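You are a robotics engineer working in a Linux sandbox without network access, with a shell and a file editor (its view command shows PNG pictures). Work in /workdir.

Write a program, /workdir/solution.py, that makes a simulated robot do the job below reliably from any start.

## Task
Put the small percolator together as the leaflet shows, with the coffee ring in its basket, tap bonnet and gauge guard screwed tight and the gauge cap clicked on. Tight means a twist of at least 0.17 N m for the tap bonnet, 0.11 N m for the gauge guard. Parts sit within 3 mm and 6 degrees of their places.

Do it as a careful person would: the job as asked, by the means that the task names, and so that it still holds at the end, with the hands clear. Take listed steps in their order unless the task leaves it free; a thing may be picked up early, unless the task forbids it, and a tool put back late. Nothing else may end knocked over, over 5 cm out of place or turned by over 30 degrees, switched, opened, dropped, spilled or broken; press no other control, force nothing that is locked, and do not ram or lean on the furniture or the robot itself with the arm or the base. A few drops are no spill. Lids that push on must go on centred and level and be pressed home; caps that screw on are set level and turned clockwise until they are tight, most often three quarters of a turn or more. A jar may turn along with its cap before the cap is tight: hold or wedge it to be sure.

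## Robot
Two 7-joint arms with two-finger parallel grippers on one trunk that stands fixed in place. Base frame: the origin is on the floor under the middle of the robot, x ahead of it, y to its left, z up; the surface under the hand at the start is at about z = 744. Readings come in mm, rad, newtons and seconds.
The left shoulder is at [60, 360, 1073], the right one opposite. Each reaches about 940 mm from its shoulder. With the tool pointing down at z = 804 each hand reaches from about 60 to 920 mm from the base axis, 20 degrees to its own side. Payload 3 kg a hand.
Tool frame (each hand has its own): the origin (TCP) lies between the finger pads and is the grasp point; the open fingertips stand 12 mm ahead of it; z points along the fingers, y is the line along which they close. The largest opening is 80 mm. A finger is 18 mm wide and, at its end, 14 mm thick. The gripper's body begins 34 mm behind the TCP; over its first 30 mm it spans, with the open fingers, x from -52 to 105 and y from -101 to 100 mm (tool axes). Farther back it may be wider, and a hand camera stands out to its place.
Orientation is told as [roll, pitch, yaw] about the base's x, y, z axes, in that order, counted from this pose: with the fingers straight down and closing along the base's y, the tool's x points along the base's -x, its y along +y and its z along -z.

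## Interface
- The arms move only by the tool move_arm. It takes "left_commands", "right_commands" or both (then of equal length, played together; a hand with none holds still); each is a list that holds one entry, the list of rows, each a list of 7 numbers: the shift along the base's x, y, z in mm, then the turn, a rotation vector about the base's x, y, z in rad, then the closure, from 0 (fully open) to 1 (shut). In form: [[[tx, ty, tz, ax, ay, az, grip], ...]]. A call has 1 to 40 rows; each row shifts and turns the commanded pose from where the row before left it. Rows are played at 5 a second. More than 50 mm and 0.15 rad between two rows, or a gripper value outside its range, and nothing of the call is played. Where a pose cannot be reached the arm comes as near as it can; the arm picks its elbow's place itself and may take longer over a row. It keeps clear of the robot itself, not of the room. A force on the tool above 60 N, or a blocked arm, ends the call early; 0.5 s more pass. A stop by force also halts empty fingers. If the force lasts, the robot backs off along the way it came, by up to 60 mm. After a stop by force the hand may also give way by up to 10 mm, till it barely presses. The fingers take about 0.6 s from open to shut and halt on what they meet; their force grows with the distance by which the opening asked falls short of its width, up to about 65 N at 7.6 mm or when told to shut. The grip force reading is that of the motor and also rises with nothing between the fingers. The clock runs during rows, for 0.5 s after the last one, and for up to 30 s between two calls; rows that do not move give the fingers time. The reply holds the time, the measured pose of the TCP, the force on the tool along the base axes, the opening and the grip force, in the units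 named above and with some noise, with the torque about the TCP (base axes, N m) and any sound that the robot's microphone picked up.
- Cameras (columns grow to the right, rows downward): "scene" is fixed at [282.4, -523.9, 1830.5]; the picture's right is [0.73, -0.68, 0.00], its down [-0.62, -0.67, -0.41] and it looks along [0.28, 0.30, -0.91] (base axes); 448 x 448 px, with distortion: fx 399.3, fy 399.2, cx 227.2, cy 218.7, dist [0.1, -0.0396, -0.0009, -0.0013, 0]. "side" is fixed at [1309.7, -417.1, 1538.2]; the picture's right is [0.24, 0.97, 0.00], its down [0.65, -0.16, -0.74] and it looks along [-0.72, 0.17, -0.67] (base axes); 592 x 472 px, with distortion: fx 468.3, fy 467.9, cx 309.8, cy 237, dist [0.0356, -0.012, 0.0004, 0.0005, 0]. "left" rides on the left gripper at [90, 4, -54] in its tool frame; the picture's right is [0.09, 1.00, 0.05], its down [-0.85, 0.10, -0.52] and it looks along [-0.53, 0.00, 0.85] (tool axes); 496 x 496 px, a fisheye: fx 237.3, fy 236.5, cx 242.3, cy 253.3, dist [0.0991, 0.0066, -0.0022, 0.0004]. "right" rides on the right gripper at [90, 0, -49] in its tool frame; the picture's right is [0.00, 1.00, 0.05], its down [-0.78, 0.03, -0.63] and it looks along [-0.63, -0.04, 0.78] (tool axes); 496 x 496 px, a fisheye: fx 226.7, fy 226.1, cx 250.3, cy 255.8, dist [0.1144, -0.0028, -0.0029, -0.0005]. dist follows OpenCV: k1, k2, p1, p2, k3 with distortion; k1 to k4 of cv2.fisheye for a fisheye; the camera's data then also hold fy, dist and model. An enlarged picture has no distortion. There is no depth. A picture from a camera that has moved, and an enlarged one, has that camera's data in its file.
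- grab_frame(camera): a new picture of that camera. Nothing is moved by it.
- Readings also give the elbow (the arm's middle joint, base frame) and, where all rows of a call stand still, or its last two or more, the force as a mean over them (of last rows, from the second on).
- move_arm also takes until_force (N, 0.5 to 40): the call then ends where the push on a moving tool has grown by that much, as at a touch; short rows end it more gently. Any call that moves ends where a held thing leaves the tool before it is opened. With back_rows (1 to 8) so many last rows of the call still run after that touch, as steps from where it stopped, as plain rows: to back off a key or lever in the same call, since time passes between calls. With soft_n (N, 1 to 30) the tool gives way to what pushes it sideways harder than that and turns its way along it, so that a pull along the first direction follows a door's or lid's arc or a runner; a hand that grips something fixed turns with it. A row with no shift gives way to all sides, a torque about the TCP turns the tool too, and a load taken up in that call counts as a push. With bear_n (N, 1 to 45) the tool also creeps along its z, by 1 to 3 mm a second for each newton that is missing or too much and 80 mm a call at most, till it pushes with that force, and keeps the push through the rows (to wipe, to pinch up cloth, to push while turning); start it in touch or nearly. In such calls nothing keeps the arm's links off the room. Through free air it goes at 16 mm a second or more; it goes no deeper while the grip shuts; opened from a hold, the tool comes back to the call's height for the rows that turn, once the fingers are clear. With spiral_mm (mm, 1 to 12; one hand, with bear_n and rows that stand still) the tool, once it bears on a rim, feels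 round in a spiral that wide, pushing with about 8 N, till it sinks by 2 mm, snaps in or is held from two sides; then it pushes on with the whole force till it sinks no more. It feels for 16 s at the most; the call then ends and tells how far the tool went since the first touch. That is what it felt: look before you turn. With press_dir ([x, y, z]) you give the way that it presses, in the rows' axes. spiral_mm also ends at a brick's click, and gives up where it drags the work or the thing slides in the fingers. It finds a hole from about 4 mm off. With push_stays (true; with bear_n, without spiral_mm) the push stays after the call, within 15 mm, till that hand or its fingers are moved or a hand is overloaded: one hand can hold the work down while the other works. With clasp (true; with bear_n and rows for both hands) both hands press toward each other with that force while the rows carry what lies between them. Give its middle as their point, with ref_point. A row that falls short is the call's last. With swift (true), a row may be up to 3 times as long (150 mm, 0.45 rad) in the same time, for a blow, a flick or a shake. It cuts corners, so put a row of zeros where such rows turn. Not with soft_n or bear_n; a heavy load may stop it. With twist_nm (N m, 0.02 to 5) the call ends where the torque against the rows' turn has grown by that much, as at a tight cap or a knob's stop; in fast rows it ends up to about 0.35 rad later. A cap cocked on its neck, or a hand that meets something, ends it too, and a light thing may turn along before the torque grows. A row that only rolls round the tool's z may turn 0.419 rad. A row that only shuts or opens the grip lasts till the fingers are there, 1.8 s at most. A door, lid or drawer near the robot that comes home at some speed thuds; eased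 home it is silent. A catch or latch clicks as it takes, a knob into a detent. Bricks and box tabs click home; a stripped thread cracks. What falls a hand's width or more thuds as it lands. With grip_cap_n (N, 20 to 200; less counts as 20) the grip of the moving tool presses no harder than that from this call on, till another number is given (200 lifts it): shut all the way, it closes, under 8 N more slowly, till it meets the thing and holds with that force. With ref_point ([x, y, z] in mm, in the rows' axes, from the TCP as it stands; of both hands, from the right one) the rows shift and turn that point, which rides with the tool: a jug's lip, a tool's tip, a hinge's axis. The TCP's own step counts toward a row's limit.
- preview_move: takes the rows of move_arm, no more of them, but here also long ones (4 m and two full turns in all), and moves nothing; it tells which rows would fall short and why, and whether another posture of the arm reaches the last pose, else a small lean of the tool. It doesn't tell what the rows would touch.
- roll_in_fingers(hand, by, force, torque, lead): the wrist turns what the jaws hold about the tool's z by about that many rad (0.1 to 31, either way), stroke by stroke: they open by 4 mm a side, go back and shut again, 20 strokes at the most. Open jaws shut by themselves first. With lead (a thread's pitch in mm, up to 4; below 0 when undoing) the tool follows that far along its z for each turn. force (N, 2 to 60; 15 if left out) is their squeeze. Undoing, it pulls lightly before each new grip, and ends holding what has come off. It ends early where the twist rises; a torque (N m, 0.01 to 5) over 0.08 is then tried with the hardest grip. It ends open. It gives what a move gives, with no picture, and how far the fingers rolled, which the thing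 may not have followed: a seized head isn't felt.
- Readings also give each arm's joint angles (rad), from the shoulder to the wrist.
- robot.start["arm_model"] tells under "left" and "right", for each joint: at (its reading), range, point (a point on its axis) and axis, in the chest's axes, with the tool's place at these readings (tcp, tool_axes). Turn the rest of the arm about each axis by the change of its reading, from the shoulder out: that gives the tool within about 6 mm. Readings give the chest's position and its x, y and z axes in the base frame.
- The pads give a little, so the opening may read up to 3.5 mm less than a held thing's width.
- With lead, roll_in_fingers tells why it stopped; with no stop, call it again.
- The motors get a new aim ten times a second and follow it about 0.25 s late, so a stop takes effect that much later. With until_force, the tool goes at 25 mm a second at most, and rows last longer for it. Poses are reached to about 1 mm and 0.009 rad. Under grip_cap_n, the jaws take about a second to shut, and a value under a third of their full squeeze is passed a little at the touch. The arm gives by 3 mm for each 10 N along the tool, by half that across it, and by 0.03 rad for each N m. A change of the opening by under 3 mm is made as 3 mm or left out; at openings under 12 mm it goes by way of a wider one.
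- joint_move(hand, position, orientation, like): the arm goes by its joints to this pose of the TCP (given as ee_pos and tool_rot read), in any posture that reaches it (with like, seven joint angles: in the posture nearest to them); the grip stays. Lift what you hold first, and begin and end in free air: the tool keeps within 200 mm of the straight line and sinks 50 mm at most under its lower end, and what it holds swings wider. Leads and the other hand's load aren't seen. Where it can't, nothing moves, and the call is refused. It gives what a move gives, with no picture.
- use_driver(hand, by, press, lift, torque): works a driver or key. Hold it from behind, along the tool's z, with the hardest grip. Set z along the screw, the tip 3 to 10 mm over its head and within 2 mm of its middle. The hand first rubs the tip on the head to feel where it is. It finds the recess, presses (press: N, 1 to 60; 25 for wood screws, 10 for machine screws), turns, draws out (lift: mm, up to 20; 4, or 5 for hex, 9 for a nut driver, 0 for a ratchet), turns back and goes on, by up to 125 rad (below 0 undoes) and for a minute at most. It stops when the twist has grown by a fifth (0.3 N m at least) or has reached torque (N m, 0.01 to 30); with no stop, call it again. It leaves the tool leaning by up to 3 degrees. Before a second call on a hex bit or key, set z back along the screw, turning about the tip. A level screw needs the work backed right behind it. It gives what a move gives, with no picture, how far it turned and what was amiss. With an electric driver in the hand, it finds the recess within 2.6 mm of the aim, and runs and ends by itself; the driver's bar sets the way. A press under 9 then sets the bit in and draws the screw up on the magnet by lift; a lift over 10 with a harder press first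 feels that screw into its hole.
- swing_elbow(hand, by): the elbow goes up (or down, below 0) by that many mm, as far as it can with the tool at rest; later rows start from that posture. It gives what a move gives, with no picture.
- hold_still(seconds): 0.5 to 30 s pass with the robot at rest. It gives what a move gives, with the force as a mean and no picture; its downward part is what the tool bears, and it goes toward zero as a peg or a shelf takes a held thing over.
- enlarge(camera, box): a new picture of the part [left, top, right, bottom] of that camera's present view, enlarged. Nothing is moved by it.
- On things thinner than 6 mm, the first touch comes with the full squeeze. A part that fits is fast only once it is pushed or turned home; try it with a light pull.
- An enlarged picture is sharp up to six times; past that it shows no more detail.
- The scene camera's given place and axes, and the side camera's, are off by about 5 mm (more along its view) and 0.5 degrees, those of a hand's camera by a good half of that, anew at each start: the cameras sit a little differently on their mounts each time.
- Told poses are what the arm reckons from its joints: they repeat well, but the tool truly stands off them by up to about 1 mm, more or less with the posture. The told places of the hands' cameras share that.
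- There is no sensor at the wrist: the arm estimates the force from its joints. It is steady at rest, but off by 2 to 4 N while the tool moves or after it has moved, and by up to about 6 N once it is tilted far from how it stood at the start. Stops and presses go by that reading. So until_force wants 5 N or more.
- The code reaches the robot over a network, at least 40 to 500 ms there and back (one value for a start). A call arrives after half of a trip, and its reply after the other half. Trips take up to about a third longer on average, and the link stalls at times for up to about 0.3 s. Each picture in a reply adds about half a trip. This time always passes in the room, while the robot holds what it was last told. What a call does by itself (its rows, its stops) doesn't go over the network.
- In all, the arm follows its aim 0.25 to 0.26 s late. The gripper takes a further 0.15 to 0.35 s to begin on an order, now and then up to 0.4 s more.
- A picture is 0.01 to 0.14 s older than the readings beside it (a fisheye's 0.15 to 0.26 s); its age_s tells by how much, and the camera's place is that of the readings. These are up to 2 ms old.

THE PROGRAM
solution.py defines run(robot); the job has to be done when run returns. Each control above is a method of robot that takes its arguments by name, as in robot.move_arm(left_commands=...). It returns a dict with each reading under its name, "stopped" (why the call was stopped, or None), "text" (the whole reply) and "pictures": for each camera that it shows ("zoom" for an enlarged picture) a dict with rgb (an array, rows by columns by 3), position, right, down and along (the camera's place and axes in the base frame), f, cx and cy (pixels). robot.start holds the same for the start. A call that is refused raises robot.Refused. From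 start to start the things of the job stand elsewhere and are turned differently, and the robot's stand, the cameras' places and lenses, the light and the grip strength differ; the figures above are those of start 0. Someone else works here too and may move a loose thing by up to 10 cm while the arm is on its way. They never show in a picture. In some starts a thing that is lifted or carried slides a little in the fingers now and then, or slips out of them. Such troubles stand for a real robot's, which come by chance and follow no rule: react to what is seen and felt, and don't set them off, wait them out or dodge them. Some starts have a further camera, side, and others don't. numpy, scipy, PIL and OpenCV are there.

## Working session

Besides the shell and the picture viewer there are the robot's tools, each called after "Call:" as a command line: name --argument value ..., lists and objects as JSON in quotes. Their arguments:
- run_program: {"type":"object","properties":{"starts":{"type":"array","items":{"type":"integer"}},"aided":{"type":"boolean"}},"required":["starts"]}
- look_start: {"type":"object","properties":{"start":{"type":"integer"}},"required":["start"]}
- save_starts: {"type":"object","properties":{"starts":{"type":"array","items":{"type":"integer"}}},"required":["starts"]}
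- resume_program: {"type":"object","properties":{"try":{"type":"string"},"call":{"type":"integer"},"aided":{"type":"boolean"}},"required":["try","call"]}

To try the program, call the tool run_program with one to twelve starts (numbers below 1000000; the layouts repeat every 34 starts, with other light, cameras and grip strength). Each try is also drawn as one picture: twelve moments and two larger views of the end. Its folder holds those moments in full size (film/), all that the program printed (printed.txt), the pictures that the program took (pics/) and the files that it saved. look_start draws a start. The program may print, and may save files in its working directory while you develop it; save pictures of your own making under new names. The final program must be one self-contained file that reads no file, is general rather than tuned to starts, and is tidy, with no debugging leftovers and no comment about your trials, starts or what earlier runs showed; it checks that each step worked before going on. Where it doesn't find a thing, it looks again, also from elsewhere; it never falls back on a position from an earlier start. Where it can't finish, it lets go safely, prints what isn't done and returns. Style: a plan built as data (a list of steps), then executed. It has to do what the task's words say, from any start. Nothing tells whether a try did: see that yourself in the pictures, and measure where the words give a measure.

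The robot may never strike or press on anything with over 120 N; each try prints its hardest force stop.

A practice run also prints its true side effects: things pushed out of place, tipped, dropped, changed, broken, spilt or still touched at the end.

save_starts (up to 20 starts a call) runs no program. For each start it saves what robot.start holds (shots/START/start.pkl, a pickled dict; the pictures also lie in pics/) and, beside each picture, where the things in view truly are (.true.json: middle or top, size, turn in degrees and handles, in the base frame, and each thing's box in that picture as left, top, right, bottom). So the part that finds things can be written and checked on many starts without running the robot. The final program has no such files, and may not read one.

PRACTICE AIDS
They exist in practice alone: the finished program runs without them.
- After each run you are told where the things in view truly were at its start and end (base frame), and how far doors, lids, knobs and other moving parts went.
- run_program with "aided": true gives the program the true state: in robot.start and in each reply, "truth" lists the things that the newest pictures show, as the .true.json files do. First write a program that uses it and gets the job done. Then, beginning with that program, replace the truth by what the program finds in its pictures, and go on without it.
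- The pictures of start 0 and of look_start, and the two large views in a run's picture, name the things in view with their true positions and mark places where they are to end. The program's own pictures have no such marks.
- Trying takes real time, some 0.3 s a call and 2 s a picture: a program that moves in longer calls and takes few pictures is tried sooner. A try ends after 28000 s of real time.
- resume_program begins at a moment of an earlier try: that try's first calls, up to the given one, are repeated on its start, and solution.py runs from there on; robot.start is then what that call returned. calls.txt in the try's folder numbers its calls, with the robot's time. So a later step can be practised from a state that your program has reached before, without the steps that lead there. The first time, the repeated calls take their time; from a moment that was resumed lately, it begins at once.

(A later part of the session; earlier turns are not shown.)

```bash
cd /workdir && cat dev/d_vision.py dev/d_hand.py dev/f_arm.py dev/z_debug.py
```

```text
# ---------------------------------------------------------------- vision

RANDOM = np.random.default_rng(0)
FAINT, SEEN, SURE = 0.3, 0.48, 0.6  # grades of how well a picture bears out a shape


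class View:
    """A picture with its camera; `covers` are the (shape, pose) pairs that block its sight."""

    def __init__(self, picture, mount=ORIGIN, covers=()):
        axes = np.c_[picture["right"], picture["down"], picture["along"]]
        self.camera = Pose(np.array(picture["position"], float), Rotation.from_matrix(axes).as_matrix()) @ mount
        self.eye, self.rgb, self.covers = self.camera.p, picture["rgb"], list(covers)
        self.focal, self.centre = vec(picture["f"], picture.get("fy", picture["f"])), vec(picture["cx"], picture["cy"])
        self.fisheye, self.dist = picture.get("model") == "fisheye", picture.get("dist")
        self.size, self.fields, self.tool = np.array(self.rgb.shape[1::-1]), {}, None

    def project(self, points):
        x, y, z = np.moveaxis(self.camera.into(points).astype(np.float32), -1, 0)
        if self.fisheye:
            r = np.hypot(x, y) + 1e-6
            angle = np.arctan2(r, z).clip(0, 1.4)
            scale = angle * np.polyval(np.float32([*self.dist[::-1], 1]), angle * angle) / r
        else:
            scale = 1 / z.clip(1)
            if self.dist is not None:
                square = ((x * x + y * y) * scale * scale).clip(0, 1)
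                scale *= 1 + square * (float(self.dist[0]) + square * float(self.dist[1]))
        return np.stack([x * scale, y * scale], -1) * np.float32(self.focal) + np.float32(self.centre)

    def shows(self, points, things=()):
        """Which points lie in the picture and behind none of the covers and things."""
        shown = (np.abs(self.project(points) - self.size / 2) < self.size / 2 - 3).all(1)
        shown &= unit(points - self.eye) @ self.camera.axis > 0.5
        for shape, pose in self.covers + list(things):
            shown[shown] = ~shape.hides(pose.into(self.eye), pose.into(points[shown]))
        return shown

    def scale(self, point):
        """Pixels to the mm at this point."""
        return self.focal[0] / max(norm(point - self.eye), 30)

    @cached_property
    def colours(self):
        """For each colour a map, from 0 to 1, of where it shows."""
        r, g, b = np.log(np.moveaxis(self.rgb, 2, 0) + np.float32(8))
        yellow, bright = (r + g) / 2 - b, self.rgb.max(2) / np.float32(np.percentile(self.rgb.max(2), 80) + 1)
        margins = {"blue": [b - r - 0.15], "warm": [r - b - 0.12], "red": [r - g - 0.42],
                   "gold": [yellow - 0.28, 0.55 - r + g], "black": [0.55 - bright, yellow + 0.25],
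                   "grey": [0.25 - np.abs(yellow - 0.03), bright - 0.35]}
        return {colour: (0.5 + 5 * np.min(margin, 0)).clip(0, 1) for colour, margin in margins.items()}

    def colour(self, colour, points):
        return cv2.remap(self.colours[colour], self.project(points), None, cv2.INTER_LINEAR)

    @cached_property
    def contours(self):
        """At each edge pixel, the edge's direction as a doubled angle, weighted by its strength."""
        image = cv2.GaussianBlur(np.sqrt(self.rgb.astype(np.float32) + 6), (0, 0), 0.9)
        dx, dy = cv2.Scharr(image, -1, 1, 0), cv2.Scharr(image, -1, 0, 1)
        doubled = np.sum((dx + 1j * dy) ** 2, 2)
        slope = np.sqrt(doubled)
        slope /= max(np.percentile(np.abs(slope[self.rgb.max(2) > 12]), 30), 0.5)
        edges = cv2.Canny(np.int16(30 * slope.real), np.int16(30 * slope.imag), 70, 130, L2gradient=True) > 0
        crisp = cv2.morphologyEx(np.abs(slope), cv2.MORPH_TOPHAT, np.ones((7, 7))) / 4.5
        doubled *= edges * crisp ** 3 / (1 + crisp ** 3) / (np.abs(doubled) + 1e-6)
        return np.dstack([doubled.real, doubled.imag]).astype(np.float32)

    def field(self, blur):
        grade = round(2 * np.log2(np.clip(blur, 1, 20)))
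        if grade not in self.fields:
            blur = 2 ** (grade / 2)
            spread = cv2.GaussianBlur(self.contours, (0, 0), blur) * np.float32(2.6 * blur)
            self.fields[grade] = spread / np.maximum(np.hypot(spread[..., :1], spread[..., 1:]), 1)
        return self.fields[grade]

    def match(self, points, tangents, blur):
        """From -1 to 1: how well the picture's edges bear out each of these rows of edge points."""
        at = self.project(points)
        dx, dy = np.moveaxis(self.project(points + tangents) - at, -1, 0)
        seen = cv2.remap(self.field(blur), at, None, cv2.INTER_LINEAR)
        return (seen[..., 0] * (dy * dy - dx * dx) - 2 * seen[..., 1] * dx * dy) / (dx * dx + dy * dy + 1e-9)


@dataclass(frozen=True)
class Fit:
    pose: Pose
    match: float  # the share of the edges in sight that the pictures bear out
    sight: float  # the share of the edges that are in sight


def best_of(fits):
    return max(fits, key=lambda fit: fit.match, default=Fit(ORIGIN, 0.0, 0.0))


def edges_in_sight(shape, pose, view, things):
    points, tangents = shape.edges(pose.into(view.eye))
    shown = view.shows(pose.out(points), things)
    return points[shown], tangents[shown], shown.mean() if len(shown) else 0.0


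class Fitting:
    """Seeks the pose near a guess at which a shape's edges lie on those of the views.

    `doubt` tells how far it may shift along and turn about each axis of the frame `about`.
    A change holds these six amounts as multiples of the doubt."""

    def __init__(self, shape, guess, views, doubt, things=(), about=None):
        self.shape, self.views, self.things, self.doubt = shape, views, things, np.array(doubt, float)
        self.about = about or Pose(guess.out(shape.middle))
        self.within = self.about.inverse() @ guess

    def pose(self, change):
        change = change * self.doubt
        return self.about @ Pose(change[:3], turn(change[3:])) @ self.within

    def gather(self, change):
        """Takes the edges in sight, and how far a change moves each of them across the picture."""
        pose, self.edges, self.sight, effects = self.pose(change), [], 0.0, []
        for view in self.views:
            points, tangents, share = edges_in_sight(self.shape, pose, view, self.things)
            if len(points) > 8:
                every, self.sight = ceil(len(points) / 200), max(self.sight, share)
                points, tangents = points[::every], tangents[::every]
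                across = unit(np.cross(tangents, points - pose.into(view.eye)))
                self.edges.append((view, points, tangents, across, view.scale(pose.out(points).mean(0))))
                across = across @ pose.R.T @ self.about.R
                effects.append(np.c_[across, np.cross(self.about.into(pose.out(points)), across)] * self.doubt)
        self.effect = np.concatenate(effects) if effects else None
        return bool(effects)

    def matches(self, changes, blur):
        changes = changes * self.doubt
        R = self.about.R @ turn(changes[:, 3:])
        p, R = self.about.out(changes[:, :3]) + R @ self.within.p, (R @ self.within.R).transpose(0, 2, 1)
        return np.concatenate([view.match(p[:, None] + points @ R, tangents @ R, blur * scale)
                               for view, points, tangents, _, scale in self.edges], 1)

    def polish(self, change):
        """Draws each edge to the nearest one in its picture."""
        pose, steps, weights, misses = self.pose(change), span(-3, 3, 0.5)[:, None], [], []
        for view, points, tangents, across, scale in self.edges:
            width = max(self.shape.rough, 1 / scale)
            seen = view.match(pose.out(points + width * steps[..., None] * across), tangents @ pose.R.T, width * scale / 2)
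            seen = seen.clip(1e-3) ** 2 * np.exp(-steps ** 2 / 4)
            weights.append(0.15 * np.sqrt(seen.max(0)) / width ** 2)
            misses.append(width * np.sum(seen * steps, 0) / seen.sum(0))
        pull, hold = self.effect.T * np.concatenate(weights), 2 / (2 + change ** 2)
        return change + np.linalg.solve(pull @ self.effect + np.diag(hold), pull @ np.concatenate(misses) - hold * change)

    def coloured(self, pose):
        """1 if enough of the shape's spots show their colours, less if not."""
        shares = [1.0]
        for colour, points in self.shape.spots:
            points = pose.out(points)
            seen = np.concatenate([view.colour(colour, points[None])[0][view.shows(points, self.things)]
                                   for view in self.views])
            shares += [seen.mean() / 0.5] if len(seen) > 3 else []
        return min(shares)

    def solve(self, reach):
        """`reach` is how far off the edges may be; a random search narrows down from there."""
        best = np.zeros((1, 6))
        for stage, radius in enumerate(np.geomspace(reach, 0.4, 3 + ceil(2.2 * np.log(reach / 0.4)))):
            if stage % 3 == 0 and not self.gather(best[0]):
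                return Fit(self.pose(best[0]), 0.0, 0.0)
            firmness = self.effect.T @ self.effect * 4 / len(self.effect) / radius ** 2 + np.eye(6) * reach / radius
            jumps = RANDOM.multivariate_normal(np.zeros(6), np.linalg.inv(firmness), 90 if stage else 300)
            parents = np.r_[best, np.zeros((1, 6))]
            changes = np.r_[parents, np.resize(parents, jumps.shape) + jumps]
            match = self.matches(changes, max(self.shape.rough, 0.35 * radius)).mean(1)
            best = changes[np.argsort(0.012 * np.log1p(changes ** 2).sum(1) - match)[:7]]
        change = best[0]
        for _ in range(5):
            change = self.polish(change)
        match = self.matches(change[None], self.shape.rough).mean() * self.coloured(self.pose(change))
        return Fit(self.pose(change), float(match), self.sight)


def scan(shape, places, rests, views, blur, count):
    """The best few of all the poses made of one of the places and one of the rests."""
    total = np.zeros((len(rests), len(places)))
    for view in views:
        known = {}
        for row, rest in zip(total, rests):
            middles = places + rest.out(shape.middle)
            eyes = (view.eye - middles) @ rest.R
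            keys = np.rint(np.c_[5 * unit(eyes), 2 * np.log(norm(eyes))]) @ (1, 16, 256, 4096)
            for key in np.unique(keys):
                group = np.flatnonzero(keys == key)[:30000]
                if key not in known:
                    points, tangents = shape.edges(shape.middle + eyes[group].mean(0))
                    some = np.linspace(0, len(points) - 1, 48).astype(int)
                    known[key] = points[some], tangents[some]
                points, tangents = known[key]
                row[group] += view.match(places[group, None] + rest.out(points), tangents @ rest.R.T,
                                         blur * view.scale(middles[group[0]])).mean(1)
                for colour, spots in shape.spots:
                    row[group] += view.colour(colour, places[group, None] + rest.out(spots)).mean(1).clip(0, 0.6)
    found = []
    for _ in range(min(count, total.size)):
        i, j = np.unravel_index(total.argmax(), total.shape)
        found.append(rests[i].shifted(places[j]))
        for row, rest in zip(total, rests):
            if np.trace(rest.R.T @ rests[i].R) > 2.4:
                row[norm(places - places[j]) < max(4 * blur, 0.4 * shape.radius)] = -9
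    return found


@lru_cache
def hand_shape(gap):
    """The hand at this opening, with the edges of its fingers that its own camera sees."""
    a, z, t, g = 8.85, -5.0, 9.5, 3.8
    ends = np.array([
        ((a, 0, z), (a, t, z)), ((a, t, z), (a, t, 8)), ((a, 0, z), (a, 0, g - 2.2)), ((a, 14.4, z), (a, 14.4, 8)),
        ((a, 0, g - 2.2), (a, 1.6, g)), ((a, 1.6, g), (a, 0, g + 2.2)), ((a, 0, z), (2.2, 0, z)),
        ((2.2, 0, z), (0, 1.6, z)), ((0, 1.6, z), (-2.2, 0, z)), ((-2.2, 0, z), (-a, 0, z)),
        ((-a, 0, z), (-a, 8.4, z)), ((-a, 8.4, z), (a, 8.4, z)), ((8.55, 1, 10.4), (8.55, t, 10.4)),
        ((9.86, 25.7, -21), (9.86, 25.7, -31)), ((8.74, 15.26, z), (9.86, 25.7, -21)),
        ((-a, 8.4, z), (-10.36, 18.1, -24))]) + vec(0, gap / 2, 0)
    pieces = [Block((-30, -110, -100), (22, 110, -33)), Lines(np.r_[ends, ends * (1, -1, 1)], 1.0)]
    for at in (ORIGIN, upright((0, 0, 0), pi)):
        pieces += [Block((-8.3, gap / 2 + 1.7, -4.9), (8.3, gap / 2 + 14.2, 10.2), at),
                   Block((-8.3, -4, 0), (8.3, 2.5, 38), at @ Pose(vec(0, gap / 2 + 12, -6), turn(vec(-2.62, 0, 0))))]
    return Shape(*pieces)


def find_mount(views, tool, gap):
    """How a hand's camera truly sits, from enlarged views of its open fingers."""
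    shape, camera = Shape(hand_shape(gap).pieces[1], rough=0.12), views[0].camera
    shifts = lattice(*[span(-9, 9, 0.9)] * 3)
    guesses = scan(shape, shifts, [tool], views, 0.5, 3)
    fit = best_of(Fitting(shape, guess, views, [4] * 3 + [0.014] * 3).solve(1.0) for guess in guesses)
    return camera.inverse() @ tool @ fit.pose.inverse() @ camera, fit.match


# ---------------------------------------------------------------- the hands

class Arm:
    def __init__(self, robot, side):
        self.robot, self.side, self.reply = robot, side, robot.start
        self.chain, self.aim, self.settled = Chain(robot.start, side), self.pose, True
        self.closure = 1 - min(self.gap, WIDEST) / WIDEST

    def reading(self, name):
        return np.array(self.reply[f"{self.side}_{name}"], float)

    @property
    def pose(self):
        axes = Rotation.from_euler("xyz", self.reading("tool_rot")).as_matrix() @ TOOL_DOWN
        return Pose(self.reading("ee_pos"), axes)

    @property
    def stance(self):
        return stance_of(self.aim)

    @property
    def gap(self):
        return float(self.reading("finger_gap"))

    def offset(self, stance):
        """How far the hand is from being right over or under this stance, turns counted in."""
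        return norm((stance.p - self.aim.p)[:2]) + 100 * norm((stance.pose.R - self.aim.R).ravel())

    def ask(self, control, **arguments):
        try:
            return getattr(self.robot, control)(**arguments)
        except self.robot.Refused as refusal:
            raise Trouble(f"{control} was refused: {refusal}") from None

    def act(self, control, **arguments):
        self.reply, self.settled = self.ask(control, **arguments), False
        D.acted(self, control, arguments)  #D

    def play(self, poses, **options):
        """Goes through the poses, a row each; tells why it stopped early, or None."""
        for first in range(0, len(poses), 40):
            chunk = poses[first:first + 40]
            rows = [[*map(float, b.p - a.p), *map(float, rotvec(b.R @ a.R.T)), self.closure]
                    for a, b in zip([self.aim] + chunk, chunk)]
            self.act("move_arm", **{f"{self.side}_commands": [rows]}, **options)
            now, self.aim = self.pose, chunk[-1]
            if self.reply["stopped"] or norm(now.p - self.aim.p) > 2 or norm(rotvec(now.R @ self.aim.R.T)) > 0.02:
                self.aim = now
            if self.reply["stopped"]:
                return self.reply["stopped"]
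        return None

    def go(self, goal, step=35, **options):
        return self.play(line(self.aim, goal, step), **options)

    def shift(self, shift, step=35, **options):
        return self.go(self.aim.shifted(shift), step, **options)

    def follow(self, stances):
        """Travels along a route, and raises the elbow whenever it has sunk aside."""
        poses = [self.aim]
        for stance in stances:
            poses += line(poses[-1], stance.pose, 42)
        poses = poses[1:]
        while poses:
            if len(poses) > 4 and abs(self.reading("joint angles")[2]) > 0.3:
                self.act("swing_elbow", hand=self.side, by=150)
            q, count = self.reading("joint angles")[None], 0
            while count < len(poses) and (count < 4 or abs(q[0, 2]) < 0.55):
                q, _ = self.chain.solve(poses[count].p[None], poses[count].R[None], q, 3)
                count += 1
            stop = self.play(poses[:count])
            if stop or norm(self.pose.p - poses[count - 1].p) > 10:
                raise Trouble(f"the {self.side} arm was held up on its way ({stop})")
            poses = poses[count:]

    def open(self, gap):
        self.closure = 1 - min(gap, WIDEST) / WIDEST
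        self.play([self.aim])

    def shut(self, force):
        self.closure = 1.0
        self.play([self.aim], grip_cap_n=force)


class Hand(Arm):
    """An arm with its camera, and the part that it holds with that part's pose in the tool's frame."""

    def __init__(self, robot, side):
        super().__init__(robot, side)
        self.lens = View(robot.start["pictures"][side])
        self.bracket, self.mount = self.pose.inverse() @ self.lens.camera, ORIGIN
        self.part = self.held = self.first_view = None

    def shoot(self, control, name, **arguments):
        if not self.settled:
            time.sleep(0.25)  # a picture is that much older than its readings
            self.settled = True
        view = View(self.ask(control, camera=self.side, **arguments)["pictures"][name], self.mount)
        view.tool = view.camera @ (self.bracket @ self.mount).inverse()
        view.covers = [(hand_shape(round(self.gap)), view.tool)]
        D.shot(self, view)  #D
        return view

    def frame(self):
        return self.shoot("grab_frame", self.side)

    def zoom(self, points, margin=8):
        """An enlarged view of these points and so many mm around them."""
        points = (self.pose @ self.bracket @ self.mount).into(points)
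        pixels = self.lens.project(self.lens.camera.out(points))
        margin *= self.lens.focal[0] / norm(points.mean(0))
        middle = (pixels.min(0) + pixels.max(0)) / 2
        half = np.maximum(pixels.max(0) - middle + margin, 30)
        low, high = (middle - half).clip(10, self.lens.size - 70), (middle + half).clip(70, self.lens.size - 10)
        return self.shoot("enlarge", "zoom", box=[int(edge) for edge in (*low, *high)])

    def calibrate(self):
        if self.gap < WIDEST - 1:
            self.open(WIDEST)
        corners = vec(*[(x, y, z) for x in (-12, 14) for y, z in ((36, 16), (58, 16), (40, -34), (72, -34))])
        views = [self.zoom(corners * (1, sign, 1), 0) for sign in (1, -1)]
        mount, match = find_mount(views, views[0].tool, round(self.gap))
        D.log("mount", self.side, match, mount.p, np.degrees(rotvec(mount.R)))  #D
        if match > SEEN:
            self.mount = self.mount @ mount
        return match > SEEN

    def past_part(self, view):
        """The view with the held part blocking it."""
        view = copy(view)
        view.covers = view.covers + [(self.part.shape, view.tool @ self.held)]
        return view

    def refit(self, views, things, slide):
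        """Finds anew how the held part lies in the fingers; it may have slid by so much along its axis."""
        part, tool = self.part, views[0].tool
        if abs(self.gap - part.width + 1.5) > 4.5:
            raise Trouble(f"the {part.name} is not between the fingers")
        pose = tool @ self.held
        about = pose @ upright(pose.into(tool.p)[2] * UP, heading(tool.R[:, 1] @ pose.R) - pi / 2)
        spin = 0.1 * (part.shape.spins > 1)
        fit = Fitting(part.shape, pose, views, (1.2, 0.6, slide, 0.012, 0.03, spin), things, about).solve(3)
        if fit.match < SURE:
            doubt = (5, 1.5, 6, 0.08, 0.25, 4 * spin)
            fit = best_of([fit] + [Fitting(part.shape, pose, views, doubt, things, about).solve(reach)
                                   for reach in (6, 0.5 * part.shape.size)])
        D.fit("held", part.name, fit, pose, tool)  #D
        if fit.match < FAINT:
            raise Trouble(f"the {part.name} is not seen in the fingers")
        self.held = tool.inverse() @ fit.pose




import pickle, traceback
np.set_printoptions(suppress=True)
TRUE = {"pump stem": "pump stem", "stem spring": "stem spring", "basket": "coffee basket", "coffee ring": "coffee filter ring",
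        "spreader plate": "spreader plate", "lid": "percolator lid", "seat cup": "tap seat cup", "tap spring": "tap spring",
        "bonnet": "tap bonnet", "gauge guard": "gauge guard", "sight tube": "sight tube", "gauge cap": "gauge cap"}
def world_of(T):
    W = {}
    for n, m in TRUE.items():
        if m in T:
            t = T[m]
            R = turn(rad(t["yaw"]) * UP) @ turn(vec(0, rad(t["tilt"]) * (t["tilt"] > 25), 0))
            W[n] = Pose(vec(*t["centre"]) - R[:, 2] * t["size"][2] / 2, R)
    if "small percolator" in T:
        t = T["small percolator"]; a = rad(t["yaw"])
        W["percolator"] = upright((t["centre"][0] - 28.5 * sin(a), t["centre"][1] + 28.5 * cos(a), t["foot_top_z"][0]), a - pi / 2)
    for n in TRAYS:
        if n in T: W[n] = upright((*T[n]["centre"][:2], T[n]["foot_top_z"][0]), rad(T[n]["yaw"] + 90))
    return W
def flat(p): return None if p is None else (p.p, p.R)
class Debug:
    def __init__(s): s.lines, s.T, s.time, s.calls, s.views, s.fits, s.last, s.raw = [], {}, 0.0, 0, {}, [], None, {}
    def wrap(s, robot):
        class Proxy:
            start, Refused = robot.start, robot.Refused
            def __getattr__(_, name):
                def call(**k):
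                    r = getattr(robot, name)(**k); s.calls += 1; s.last = r
                    s.time = r.get("time", s.time)
                    if r.get("pictures"): s.T.update({t["name"]: t for t in r.get("truth") or []})
                    return r
                return call
        s.T.update({t["name"]: t for t in robot.start.get("truth") or []})
        return Proxy()
    def log(s, *a):
        line = "%4d %4.0f " % (s.calls, s.time) + " ".join(str(np.round(x, 2)) if isinstance(x, (np.ndarray, float)) else str(x) for x in a)
        with open("log.txt", "a") as f: f.write(" ".join(line.split("\n")) + "\n")
    def acted(s, arm, control, k):
        r = arm.reply; heard = [l for l in r["text"].split("\n") if l.startswith("heard")]
        if r["stopped"] or heard: s.log("   >", control, str(r["stopped"])[:110], *heard)
    def shot(s, hand, view):
        pic = list(s.last["pictures"].values())[0]; view.id = s.calls
        s.views[view.id] = ({k: v for k, v in pic.items() if k != "rgb"}, flat(hand.mount), round(hand.gap), flat(view.tool), s.last.get("truth"), len(s.views) + 1)
    def fit(s, tag, name, fit, guess, tool=None, at=None):
        W = world_of(s.T); at = SHAPES[name].height / 2 * UP if at is None else at
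        R = np.eye(3) if tool is None else turn(stance_of(tool).yaw * UP)
        err = "err %s" % np.round((fit.pose.out(at) - W[name].out(at)) @ R, 1) if name in W else ""
        s.log("   ", tag, name, "m %.2f s %.2f" % (fit.match, fit.sight), "d", np.round((fit.pose.out(at) - guess.out(at)) @ R, 1), "lean %.1f" % np.degrees(fit.pose.lean), err, "#%d" % len(s.fits))
        s.fits.append((tag, name, s.raw.get(id(fit), (None, None))[1], flat(fit.pose), fit.match)); s.raw.clear()
    def truly(s, part):
        W = world_of(s.T)
        if part.name in W and POT in W:
            t = s.T[TRUE[part.name]]; s.log("   TRUE", W[POT].into(W[part.name].p) - part.seat, "tilt", t["tilt"], "yaw", t["yaw"], "pot", W[POT].p, s.T["small percolator"]["yaw"])
    def scene(s, scene):
        W = world_of(s.T); s.log("SCENE table", scene.table, *["%s %s" % (n, np.round(p.p - W[n].p, 1) if n in W else np.round(p.p)) for n, p in scene.poses.items()])
D = Debug()
NAMES = {id(v): k for k, v in SHAPES.items()}
_solve = Fitting.solve
def solve(self, reach):
    fit = _solve(self, reach)
    D.raw[id(fit)] = fit, (flat(self.about @ self.within), [(getattr(v, "id", None), [(NAMES[id(a)], flat(b)) for a, b in v.covers[1:]]) for v in self.views], self.doubt,
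                      [(NAMES[id(a)], flat(b)) for a, b in self.things], flat(self.about), reach)
    return fit
Fitting.solve = solve
_run = run
def run(robot):
    try: _run(robot)
    except Exception: print(traceback.format_exc()[-900:]); D.log(traceback.format_exc())
    D.log("END"); pickle.dump((D.views, D.fits), open("debug.pkl", "wb"))
```

```bash
cd /workdir && cat dev/e_plan.py dev/g_scene.py dev/h_planner.py
```

```text
# ---------------------------------------------------------------- planning

WIDEST = 80.0
PAD = 3.5       # the pads' middle lies this far ahead of the TCP
RELEASE = 8.0   # the fingers open by this much to let go
HOVER = 8.0     # a part is lined up this far over what it goes onto
CLEAR = 185.0   # this far over the table the hand clears all loose parts
HIGH = 335.0    # and this far it clears everything
HAND = np.concatenate([
    box_points((-21, -101, -60), (21, 101, -34), 14), box_points((-29, -101, -105), (29, 101, -70), 18),
    box_points((-52, -17, -82), (-30, 17, -44), 13), box_points((30, -26, -92), (107, 26, -46), 15),
    (46 * level(span(0, 2 * pi, 0.3)) + span(-230, -110, 20)[:, None, None] * UP).reshape(-1, 3),
    box_points((-25, -88, -160), (25, 88, -125), 25)])
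YAWS, FINE_YAWS = np.arange(24) * pi / 12, np.arange(72) * pi / 36
TILTS = np.radians([-54, -48, -42, -36, -29, -22, -15, -8, 0, 8, 15, 22, 28])


def finger_points(inner, outer):
    """The room that both fingers take at openings between inner and outer."""
    one = np.concatenate([
        box_points((-9, inner / 2 + 3, -5), (9, outer / 2 + 14, 12), 4.5),
        box_points((-10, inner / 2 + 12, -34), (10, outer / 2 + 25, -16), 7)])
    return np.r_[one, one * vec(1, -1, 1)]


class Relief:
    """How high things stand over the table, as a map."""

    CELL, CORNER, SIZE = 2.0, vec(-100, -1000), (700, 1000)

    def __init__(self, table, clouds):
        points = np.concatenate([np.zeros((1, 3)), *clouds])
        self.maps = {0: np.full(self.SIZE, table, np.float32)}
        np.maximum.at(self.maps[0], self.cells(points), points[:, 2].astype(np.float32))

    def cells(self, points):
        index = np.rint((points[..., :2] - self.CORNER) / self.CELL).astype(int)
        return index[..., 0].clip(0, self.SIZE[0] - 1), index[..., 1].clip(0, self.SIZE[1] - 1)

    def lack(self, points, aside, above):
        """By how much each set of points must rise to keep these distances."""
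        if aside not in self.maps:
            size = 2 * ceil(aside / self.CELL) + 1
            disc = cv2.getStructuringElement(cv2.MORPH_ELLIPSE, (size, size))
            self.maps[aside] = cv2.dilate(self.maps[0], disc)
        return np.max(self.maps[aside][self.cells(points)] + above - points[..., 2], -1)


@dataclass(frozen=True)
class Stance:
    """A pose of one hand, and how awkward it is."""
    p: np.ndarray
    yaw: float
    roll: float = 0.0
    tilt: float = 0.0
    cost: float = 0.0

    @property
    def angles(self):
        return vec(self.yaw, self.roll, self.tilt)

    @cached_property
    def pose(self):
        return Pose(self.p, attitude(self.angles))

    def shifted(self, shift):
        return replace(self, p=self.p + shift)

    def distance(self, other):
        return norm(self.p - other.p) + 100 * norm(wrap(self.angles - other.angles))


def stance_of(pose):
    return Stance(pose.p, *Rotation.from_matrix(pose.R @ TOOL_DOWN).as_euler("ZXY") * (1, 1, -1))


def righting(held):
    """The hand's roll and tilt at which a part held like this is upright."""
    x, y, z = held.axis
    return np.arcsin(y), atan2(-x, -z)


def load_of(part, held):
    return np.r_[finger_points(part.width, part.width), held.out(part.shape.cloud[::7])]


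def carried(points, p, R):
    return p[:, None] + points @ R.transpose(0, 2, 1)


def rate(chain, relief, p, angles, fingers, rise, top):
    """The stances that can be had at most `rise` above p and left upward to `top`, best first."""
    R = attitude(angles)
    hand, tips = carried(HAND, p, R), carried(fingers, p, R)
    lack = np.maximum(relief.lack(hand, 5, 3.5), relief.lack(tips, 2, 1.2)).clip(0)
    keep = (lack <= rise) & (norm(p - chain.shoulder) < 1050)
    if not keep.any():
        return []
    cramped = ((relief.lack(hand, 14, 9) > lack).astype(float) + (relief.lack(hand, 9, 5) > lack)
               + 1.5 * (relief.lack(tips, 5, 0) > lack + 3))[keep]
    p, angles, lack = (p + lack[:, None] * UP)[keep], angles[keep], lack[keep]
    angles[:, 0] = chain.unwrap(p, angles[:, 0])
    q, slack = chain.posture(p, angles)
    high = np.c_[p[:, :2], np.maximum(p[:, 2] + 30, np.broadcast_to(top, keep.shape)[keep])]
    slack = np.minimum(slack, chain.posture(high, angles)[1] + 0.04)
    arm = chain.underside(q)
    fine = (slack > 0.08) & (relief.lack(arm, 14, 5) <= 0)
    across = (0.3 - p[:, 1] / chain.shoulder[1]).clip(0)
    cost = (cramped + (relief.lack(arm, 30, 30) > 0) + (norm(angles[:, 1:] * (2, 1)) / rad(20)) ** 2
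            + 4 * lack / (rise + 2) + 2 * (1 - slack / 0.4).clip(0) ** 2
            + 0.03 * q[:, 6] ** 2 + 0.5 * q[:, 4] ** 2 + 2 * across ** 2)
    return [Stance(p[i], *angles[i], cost[i]) for i in np.argsort(cost) if fine[i]]


def arch(heights):
    """The lowest profile without dips that lies over all these heights."""
    n = np.arange(len(heights))
    i, j, k = n[:, None, None], n[None, :, None], n[None, None, :]
    chord = heights[i] + (heights[j] - heights[i]) * (k - i) / np.maximum(j - i, 1)
    return np.where((i <= k) & (k <= j), chord, -np.inf).max((0, 1))


def route(chain, relief, start, goal, load):
    """Stances that lead up from start, over everything and down to goal, or None."""
    first, last = (replace(end, yaw=chain.unwrap(end.p, end.yaw)).angles for end in (start, goal))
    count = 2 + int(max(norm(goal.p - start.p) / 32, norm(last - first) / 0.12))
    share, angles = np.linspace(0, 1, count), np.linspace(first, last, count)
    R, points = attitude(angles), np.r_[HAND, load]
    for margin, pull in ((26, 0), (26, 70), (26, -70), (14, 0), (14, 70), (14, 140), (9, 40)):
        p = np.linspace(start.p, goal.p, count)
        p -= (pull * np.sin(pi * share))[:, None] * level(heading(p - chain.shoulder))
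        lack = np.maximum(relief.lack(carried(points, p, R), margin, margin), 0)
        p[:, 2] += np.maximum.reduce([np.r_[0, lack[:-1]], lack, np.r_[lack[1:], 0]])
        for _ in range(3):
            p[:, 2] = arch(p[:, 2])
            q, slack = chain.posture(p, angles)
            lack = relief.lack(chain.underside(q), margin, margin).clip(0)
            p[:, 2] += 1.5 * lack
            if slack.min() < 0.02 or not lack.any():
                break
        if slack.min() >= 0.02 and not lack.any():
            return [Stance(place, *turned) for place, turned in zip(p, angles)] + [goal]
    return None


# ---------------------------------------------------------------- what stands where

TABLE = 740.0  # the table's rough height, till it is measured
SHOVE = 120.0  # how far someone else may have moved a part


class Scene:
    """The poses of the things as last seen, the parts that sit in the pot, and where missing ones last were."""

    def __init__(self, table):
        self.table, self.poses, self.seated, self.last = table, {}, [], {}

    def loose(self):
        return {name: pose for name, pose in self.poses.items() if name in PARTS and name not in self.seated}

    def cloud(self, name):
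        return self.poses[name].out(SHAPES[name].cloud)

    def forget(self, name):
        self.last[name] = self.poses.pop(name).p

    def things(self, *without):
        return [(SHAPES[name], pose) for name, pose in self.poses.items() if name not in without]

    def relief(self, *without):
        return Relief(self.table, [pose.out(shape.cloud) for shape, pose in self.things(*without)])

    def note(self, name, pose):
        """Parts that sit in the pot go with it."""
        for part in self.seated if name == POT else ():
            self.poses[part] = pose @ self.poses[POT].inverse() @ self.poses[part]
        self.poses[name] = pose

    def seat(self, part, height):
        return self.poses[POT] @ Pose(part.seat + height * UP)

    def at_seat(self, part, pose):
        return norm(self.seat(part, 0).into(pose.p)[:2]) < 12 and pose.p[2] > self.table + 50

    def off_trays(self, points):
        """How far each point lies outside the nearest tray."""
        return np.min([np.full(len(points), np.inf)] + [np.abs(self.poses[name].into(points)[:, :2]).max(1) - 138
                                                        for name in TRAYS if name in self.poses], 0)

    def ground(self, middle, radius, step):
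        """Points on the table and the trays' floors."""
        points = lattice(*[span(-radius, radius, step)] * 2, [0])
        points = points[norm(points) <= radius] + vec(*middle[:2], self.table)
        return points + np.multiply.outer(self.off_trays(points) < 0, TRAY_FLOOR * UP)

    def free_spots(self, part):
        """The roomiest spots on the trays and between them, at some distance from each other."""
        ends = [self.poses[name].p for name in TRAYS]
        points = self.ground(np.mean(ends, 0), 650, 12)
        off, between = self.off_trays(points), cKDTree(along(*ends, 10)).query(points)[0] < 110
        points = points[(off < -part.shape.radius - 20) | (off > part.shape.radius + 15) & between]
        others = np.concatenate([pose.out(shape.cloud[::5]) for shape, pose in self.things(part.name)])
        others = others[others[:, 2] > self.table + TRAY_FLOOR + 3]
        tall = others[others[:, 2] > self.table + 35]
        room = np.minimum(cKDTree(others[:, :2]).query(points[:, :2])[0] - part.shape.radius,
                          cKDTree(tall[:, :2]).query(points[:, :2])[0] / 3)
        spots, least = [], 0.4 * room.max()
        while len(spots) < 8 and room.max() >= least:
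            spots.append(points[room.argmax()])
            room[norm(points - spots[-1]) < 70] = -np.inf
        return np.array(spots)

    def fit(self, name, guess, views, reach, spin=False):
        """Fits a thing that rests on the table or a tray."""
        shape = SHAPES[name]
        if guess.lean > 0.3:
            doubt, turns = (reach, reach, 1.5, 0.08, 0.08, 0.15), 1
        else:
            swing = 0.3 if shape.spins > 1 else reach / 150 * (len(shape.pieces) > 1)
            doubt, turns = (reach, reach, 0.4, 0.001, 0.001, swing), shape.spins if spin else 1
        return best_of(Fitting(shape, guess @ upright(AXIS, 2 * pi * k / turns), views, doubt, self.things(name)).solve(reach)
                       for k in range(turns))

    def refine(self, name, views, reach, least=SEEN):
        """Notes a better pose for a known thing if these views show it; tells whether they do."""
        fit = self.fit(name, self.poses[name], views, reach, spin=True)
        D.fit("refine", name, fit, self.poses[name])  #D
        if fit.match > least:
            self.note(name, fit.pose)
        return fit.match > least

    def level(self, views, near):
        """Fits the pot near one of these poses, however it is turned, and takes the table's height from it."""
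        body = best_of(Fitting(POT_BODY, pose, views, (8, 8, 8, 0, 0, 0)).solve(10) for pose in near)
        turns = [upright(AXIS, yaw) for yaw in span(0, 2 * pi, 0.04)]
        fit = best_of(Fitting(SHAPES[POT], guess, views, (3, 3, 3, 0, 0, 0.04)).solve(4)
                      for guess in scan(POT_FITTINGS, body.pose.p[None], turns, views, 2, 5))
        D.fit("level", POT, fit, fit.pose)  #D
        if fit.match > 0.15:
            self.table, self.poses[POT] = fit.pose.p[2], fit.pose
            for name in {*TRAYS, "leaflet"} & set(self.poses):
                self.poses[name] = self.poses[name].shifted((self.table - self.poses[name].p[2]) * UP)

    def sketch(self, views):
        """Roughly finds the pot, the trays at its sides and the leaflet behind; tells whether all are known."""
        self.level(views, scan(POT_BODY, self.ground(vec(650, -100), 520, 8), [ORIGIN], views, 7, 3))
        for name, beside, way in ((TRAYS[0], POT, (-50, 300)), (TRAYS[1], POT, (-80, -300)), ("leaflet", TRAYS[0], (260, 0))):
            if beside in self.poses:
                guesses = self.guesses(name, views, self.poses[beside].p[:2] + way, 280, STANDING, 4)
                fit = best_of(self.fit(name, guess, views, 13) for guess in guesses)
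                D.fit("sketch", name, fit, fit.pose)  #D
                if fit.match > 0.22:
                    self.note(name, fit.pose)
        return {POT, *TRAYS, "leaflet"} <= set(self.poses)

    def turn_trays(self):
        """A tray's outline is the same four ways round; the part in its first holder tells which it is."""
        for tray, part in zip(TRAYS, ("pump stem", "gauge guard")):
            holder = SHAPES[tray].pieces[-2].at.p
            self.poses[tray] = min((self.poses[tray] @ upright(AXIS, k * pi / 2) for k in range(4)),
                                   key=lambda pose: norm(pose.out(holder) - self.poses[part].p))

    def guesses(self, name, views, middle, radius, rests, count):
        """Where in this circle the thing may be, by these views."""
        shape = SHAPES[name]
        step = 0.75 * np.sqrt(shape.size)
        places = self.ground(middle, radius, step)
        if shape.size > 100:
            places[:, 2] = self.table
        poses = []
        for lean, roll in np.radians(rests):
            axes = turn(vec(0, lean, 0)) @ turn(roll * UP)
            foot = -axes @ shape.middle * (1, 1, 0) - (shape.cloud @ axes[2]).min() * UP if lean else AXIS
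            yaws = np.arange(0, 2 * pi, 1.6 * step / shape.size) if lean else shape.yaws
            poses += [upright(AXIS, yaw) @ Pose(foot, axes) for yaw in yaws]
        if shape.size < 100:
            places = places[self.relief(name, *TRAYS).lack(places[:, None], 6, 0) < 0.5]
            places = places[views[0].shows(places + poses[0].out(shape.middle), self.things(name, *TRAYS))]
        return scan(shape, places, poses, views, 0.6 * step, count)


# ---------------------------------------------------------------- choosing hands and stances

@dataclass(frozen=True)
class Move:
    hand: "Hand"
    take: Stance
    put: Stance
    held: Pose    # the part in the tool's frame
    direct: bool  # to the part's seat, and not to a spot from which it is taken anew

    @cached_property
    def cost(self):
        detour = min(1.5, self.hand.offset(self.take) / 25) + norm(self.take.p - self.hand.aim.p) / 800
        return self.take.cost + self.put.cost + 0.15 * abs(self.take.yaw - self.put.yaw) + detour

    @property
    def end(self):
        return self.put.pose @ self.held


class Planner:
    def __init__(self, hands, scene):
        self.hands, self.scene = hands, scene

    def room(self, part):
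        """The relief without the part and what lies within it on its seat."""
        within = [name for name in self.scene.seated if PARTS[name].seat is part.seat
                  and (part.seat is not AXIS or name == part.onto) and not part.aside]
        return self.scene.relief(part.name, *within)

    def grips(self, hand, part, pose, relief, angles, rise, offset=0.0):
        """The stances in which the part lies between the pads, `offset` off their middle."""
        R, (yaw, _, tilt) = attitude(angles), angles.T
        height = part.bite + 8.5 * np.cos(tilt) + 8.85 * np.abs(np.sin(tilt))
        if fallen(pose):
            height[:] = min(part.bite + 8, part.shape.height - 3)
        p = pose.p + height[:, None] * pose.axis + part.aside * R[..., 1] - PAD * R[..., 2] + offset * level(yaw)
        fingers = finger_points(part.width, part.width + part.play)
        return rate(hand.chain, relief, p, angles, fingers, rise, self.scene.table + CLEAR)

    def takes(self, hand, part, pose, relief, rolls):
        if fallen(pose):
            return self.grips(hand, part, pose, relief, lattice(heading(pose.axis) + vec(0, pi), rolls, TILTS), 8)
        rise, offsets = (part.shape.height - part.bite - 5.5, (0, -4.5, 4.5)) if part.shape.size < 15 else (3, (0,))
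        return [replace(take, cost=take.cost + abs(offset) / 2) for offset in offsets for roll in rolls
                for take in self.grips(hand, part, pose, relief, lattice(FINE_YAWS if roll else YAWS, [roll], TILTS), rise, offset)]

    def puts(self, hand, part, held, relief):
        """The stances in which the held part is on its seat."""
        roll, tilt = righting(held)
        if not -rad(80) < tilt < rad(55):
            return []
        angles = lattice(YAWS, [roll], [tilt])
        p = self.scene.seat(part, part.rest).p - apply(attitude(angles), held.p)
        top = p[:, 2] + (RIM if part.seat is AXIS else part.entry) + 25 - part.rest
        return rate(hand.chain, relief, p, angles, finger_points(part.width, part.width + RELEASE), part.drop, top)

    def rests(self, hand, part, held, relief, spots):
        """The stances in which the held part stands, or else lies, on one of the spots."""
        roll, tilt = righting(held)
        for lean in [0] + [sign * rad(lean) for lean, _ in part.shape.lying[:1] for sign in (1, -1)]:
            angles = np.tile(lattice(YAWS, [roll], [wrap(tilt + lean)]), (len(spots), 1))
            R = attitude(angles)
            p = np.repeat(spots, len(YAWS), 0) - apply(R, held.out(part.shape.middle)) * (1, 1, 0)
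            p -= (held.out(part.shape.cloud) @ R[0, 2]).min() * UP
            fingers = finger_points(part.width, part.width + part.play)
            stances = rate(hand.chain, relief, p, angles, fingers, 3, p[:, 2] + 80)
            if stances:
                return stances
        return []

    def fits(self, hand, stance):
        """Whether the hand, with what it holds, can take this stance."""
        load = load_of(hand.part, hand.held)
        return bool(rate(hand.chain, self.scene.relief(), stance.p[None], stance.angles[None], load, 0, stance.p[2]))

    def options(self, part, pose, direct, rolls=(0.0,)):
        """Moves that take the part from this pose: the best for each way to end, best first."""
        relief, room, moves, tries = self.scene.relief(part.name), self.room(part), [], {}
        spots = None if direct else self.scene.free_spots(part)
        for hand in self.hands:
            groups = {}
            for take in self.takes(hand, part, pose, room if self.scene.at_seat(part, pose) else relief, rolls):
                held = take.pose.inverse() @ pose
                groups.setdefault((*np.rint(20 * held.axis), *np.rint(held.p / 3)), []).append((take, held))
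            for group in groups.values():
                held = group[0][1]
                puts = self.puts(hand, part, held, room) if direct else self.rests(hand, part, held, relief, spots)
                moves += [Move(hand, take, put, held, direct) for take, held in group[:5] for put in puts]
        for move in sorted(moves, key=lambda move: move.cost):
            end = move.end
            kind = (*np.rint(end.out(part.shape.middle)[:2] / 50), *np.rint(1.2 * end.axis), direct and move.take.tilt)
            if tries.setdefault(kind, 0) < 6:
                over = move.put.shifted((self.scene.seat(part, part.entry + HOVER).p[2] - end.p[2] if direct else 30) * UP)
                way = route(move.hand.chain, relief, move.take.shifted(30 * UP), over, load_of(part, move.held))
                tries[kind] += 6 if way else 1
                yield from [move] if way else []

    def move(self, part):
        """The best move to the part's seat, or to a spot from which that is much easier."""
        pose = self.scene.poses[part.name]
        for rolls in ([0], [-7, 7], [-14, 14], [-20, 20]):
            rolls = np.radians(rolls)
            plans = [(move.cost, move) for move in islice(self.options(part, pose, True), int(rolls[0] == 0))]
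            if not plans or plans[0][0] > 15:
                plans += [(move.cost + onward.cost + 4, move)
                          for move in islice(self.options(part, pose, False, rolls), 20 if fallen(pose) else 6)
                          for onward in islice(self.options(part, move.end, True), 1)]
            if plans:
                return min(plans, key=lambda plan: plan[0])[1]
        raise Trouble(f"neither hand can bring the {part.name} to its place")

    def sweep(self, part):
        """The hand, its first stance and the angle for the longest stroke that screws the part on."""
        pose, room, step, sweeps = self.scene.seat(part, part.home + 1.5), self.room(part), FINE_YAWS[1], []
        for hand in self.hands:
            for tilt in TILTS[np.abs(TILTS) < rad(31)]:
                run = []
                stances = self.grips(hand, part, pose, room, lattice(FINE_YAWS, [0], [tilt]), 0.5)
                for stance in sorted(stances, key=lambda stance: stance.yaw):
                    run = (run[-24:] if run and stance.yaw - run[-1].yaw < 1.5 * step else []) + [stance]
                    worth = len(run) - 1.5 * np.mean([one.cost for one in run]) - norm(hand.aim.p - stance.p) / 150
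                    sweeps += [(worth, hand, stance, stance.yaw - run[0].yaw)] if len(run) > 3 else []
        if not sweeps:
            raise Trouble(f"no hand has room to turn the {part.name}")
        return max(sweeps, key=lambda sweep: sweep[0])[1:]

    def lookout(self, point, height, tried=()):
        """A hand and a stance at this height from which it sees the point, away from the eyes tried."""
        relief, choices = self.scene.relief(), []
        grid = lattice(YAWS, [0], np.radians([0, -15]), np.radians([0, 15, 28, 40]))
        angles, slant = grid[:, :3], UP - np.tan(grid[:, 3:]) * level(grid[:, 0])
        for hand in self.hands:
            bracket = attitude(angles) @ hand.bracket.p
            p = point + (self.scene.table + height + bracket[:, 2:] - point[2]) * slant - bracket
            for stance in rate(hand.chain, relief, p, angles, finger_points(0, WIDEST), 0, p[:, 2]):
                eye = stance.pose.out(hand.bracket.p)
                cost = (stance.cost + 2.5 * norm((eye - point)[:2]) / (eye - point)[2] + norm(stance.p - hand.aim.p) / 300
                        + 0.5 * abs(stance.yaw - hand.chain.unwrap(hand.aim.p, hand.stance.yaw))
                        + 6 * sum(max(0, 1 - norm((eye - other)[:2]) / 220) for other in tried))
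                choices.append((cost, hand, stance))
        if not choices:
            raise Trouble("no hand can look there")
        return min(choices, key=lambda choice: choice[0])[1:]
```

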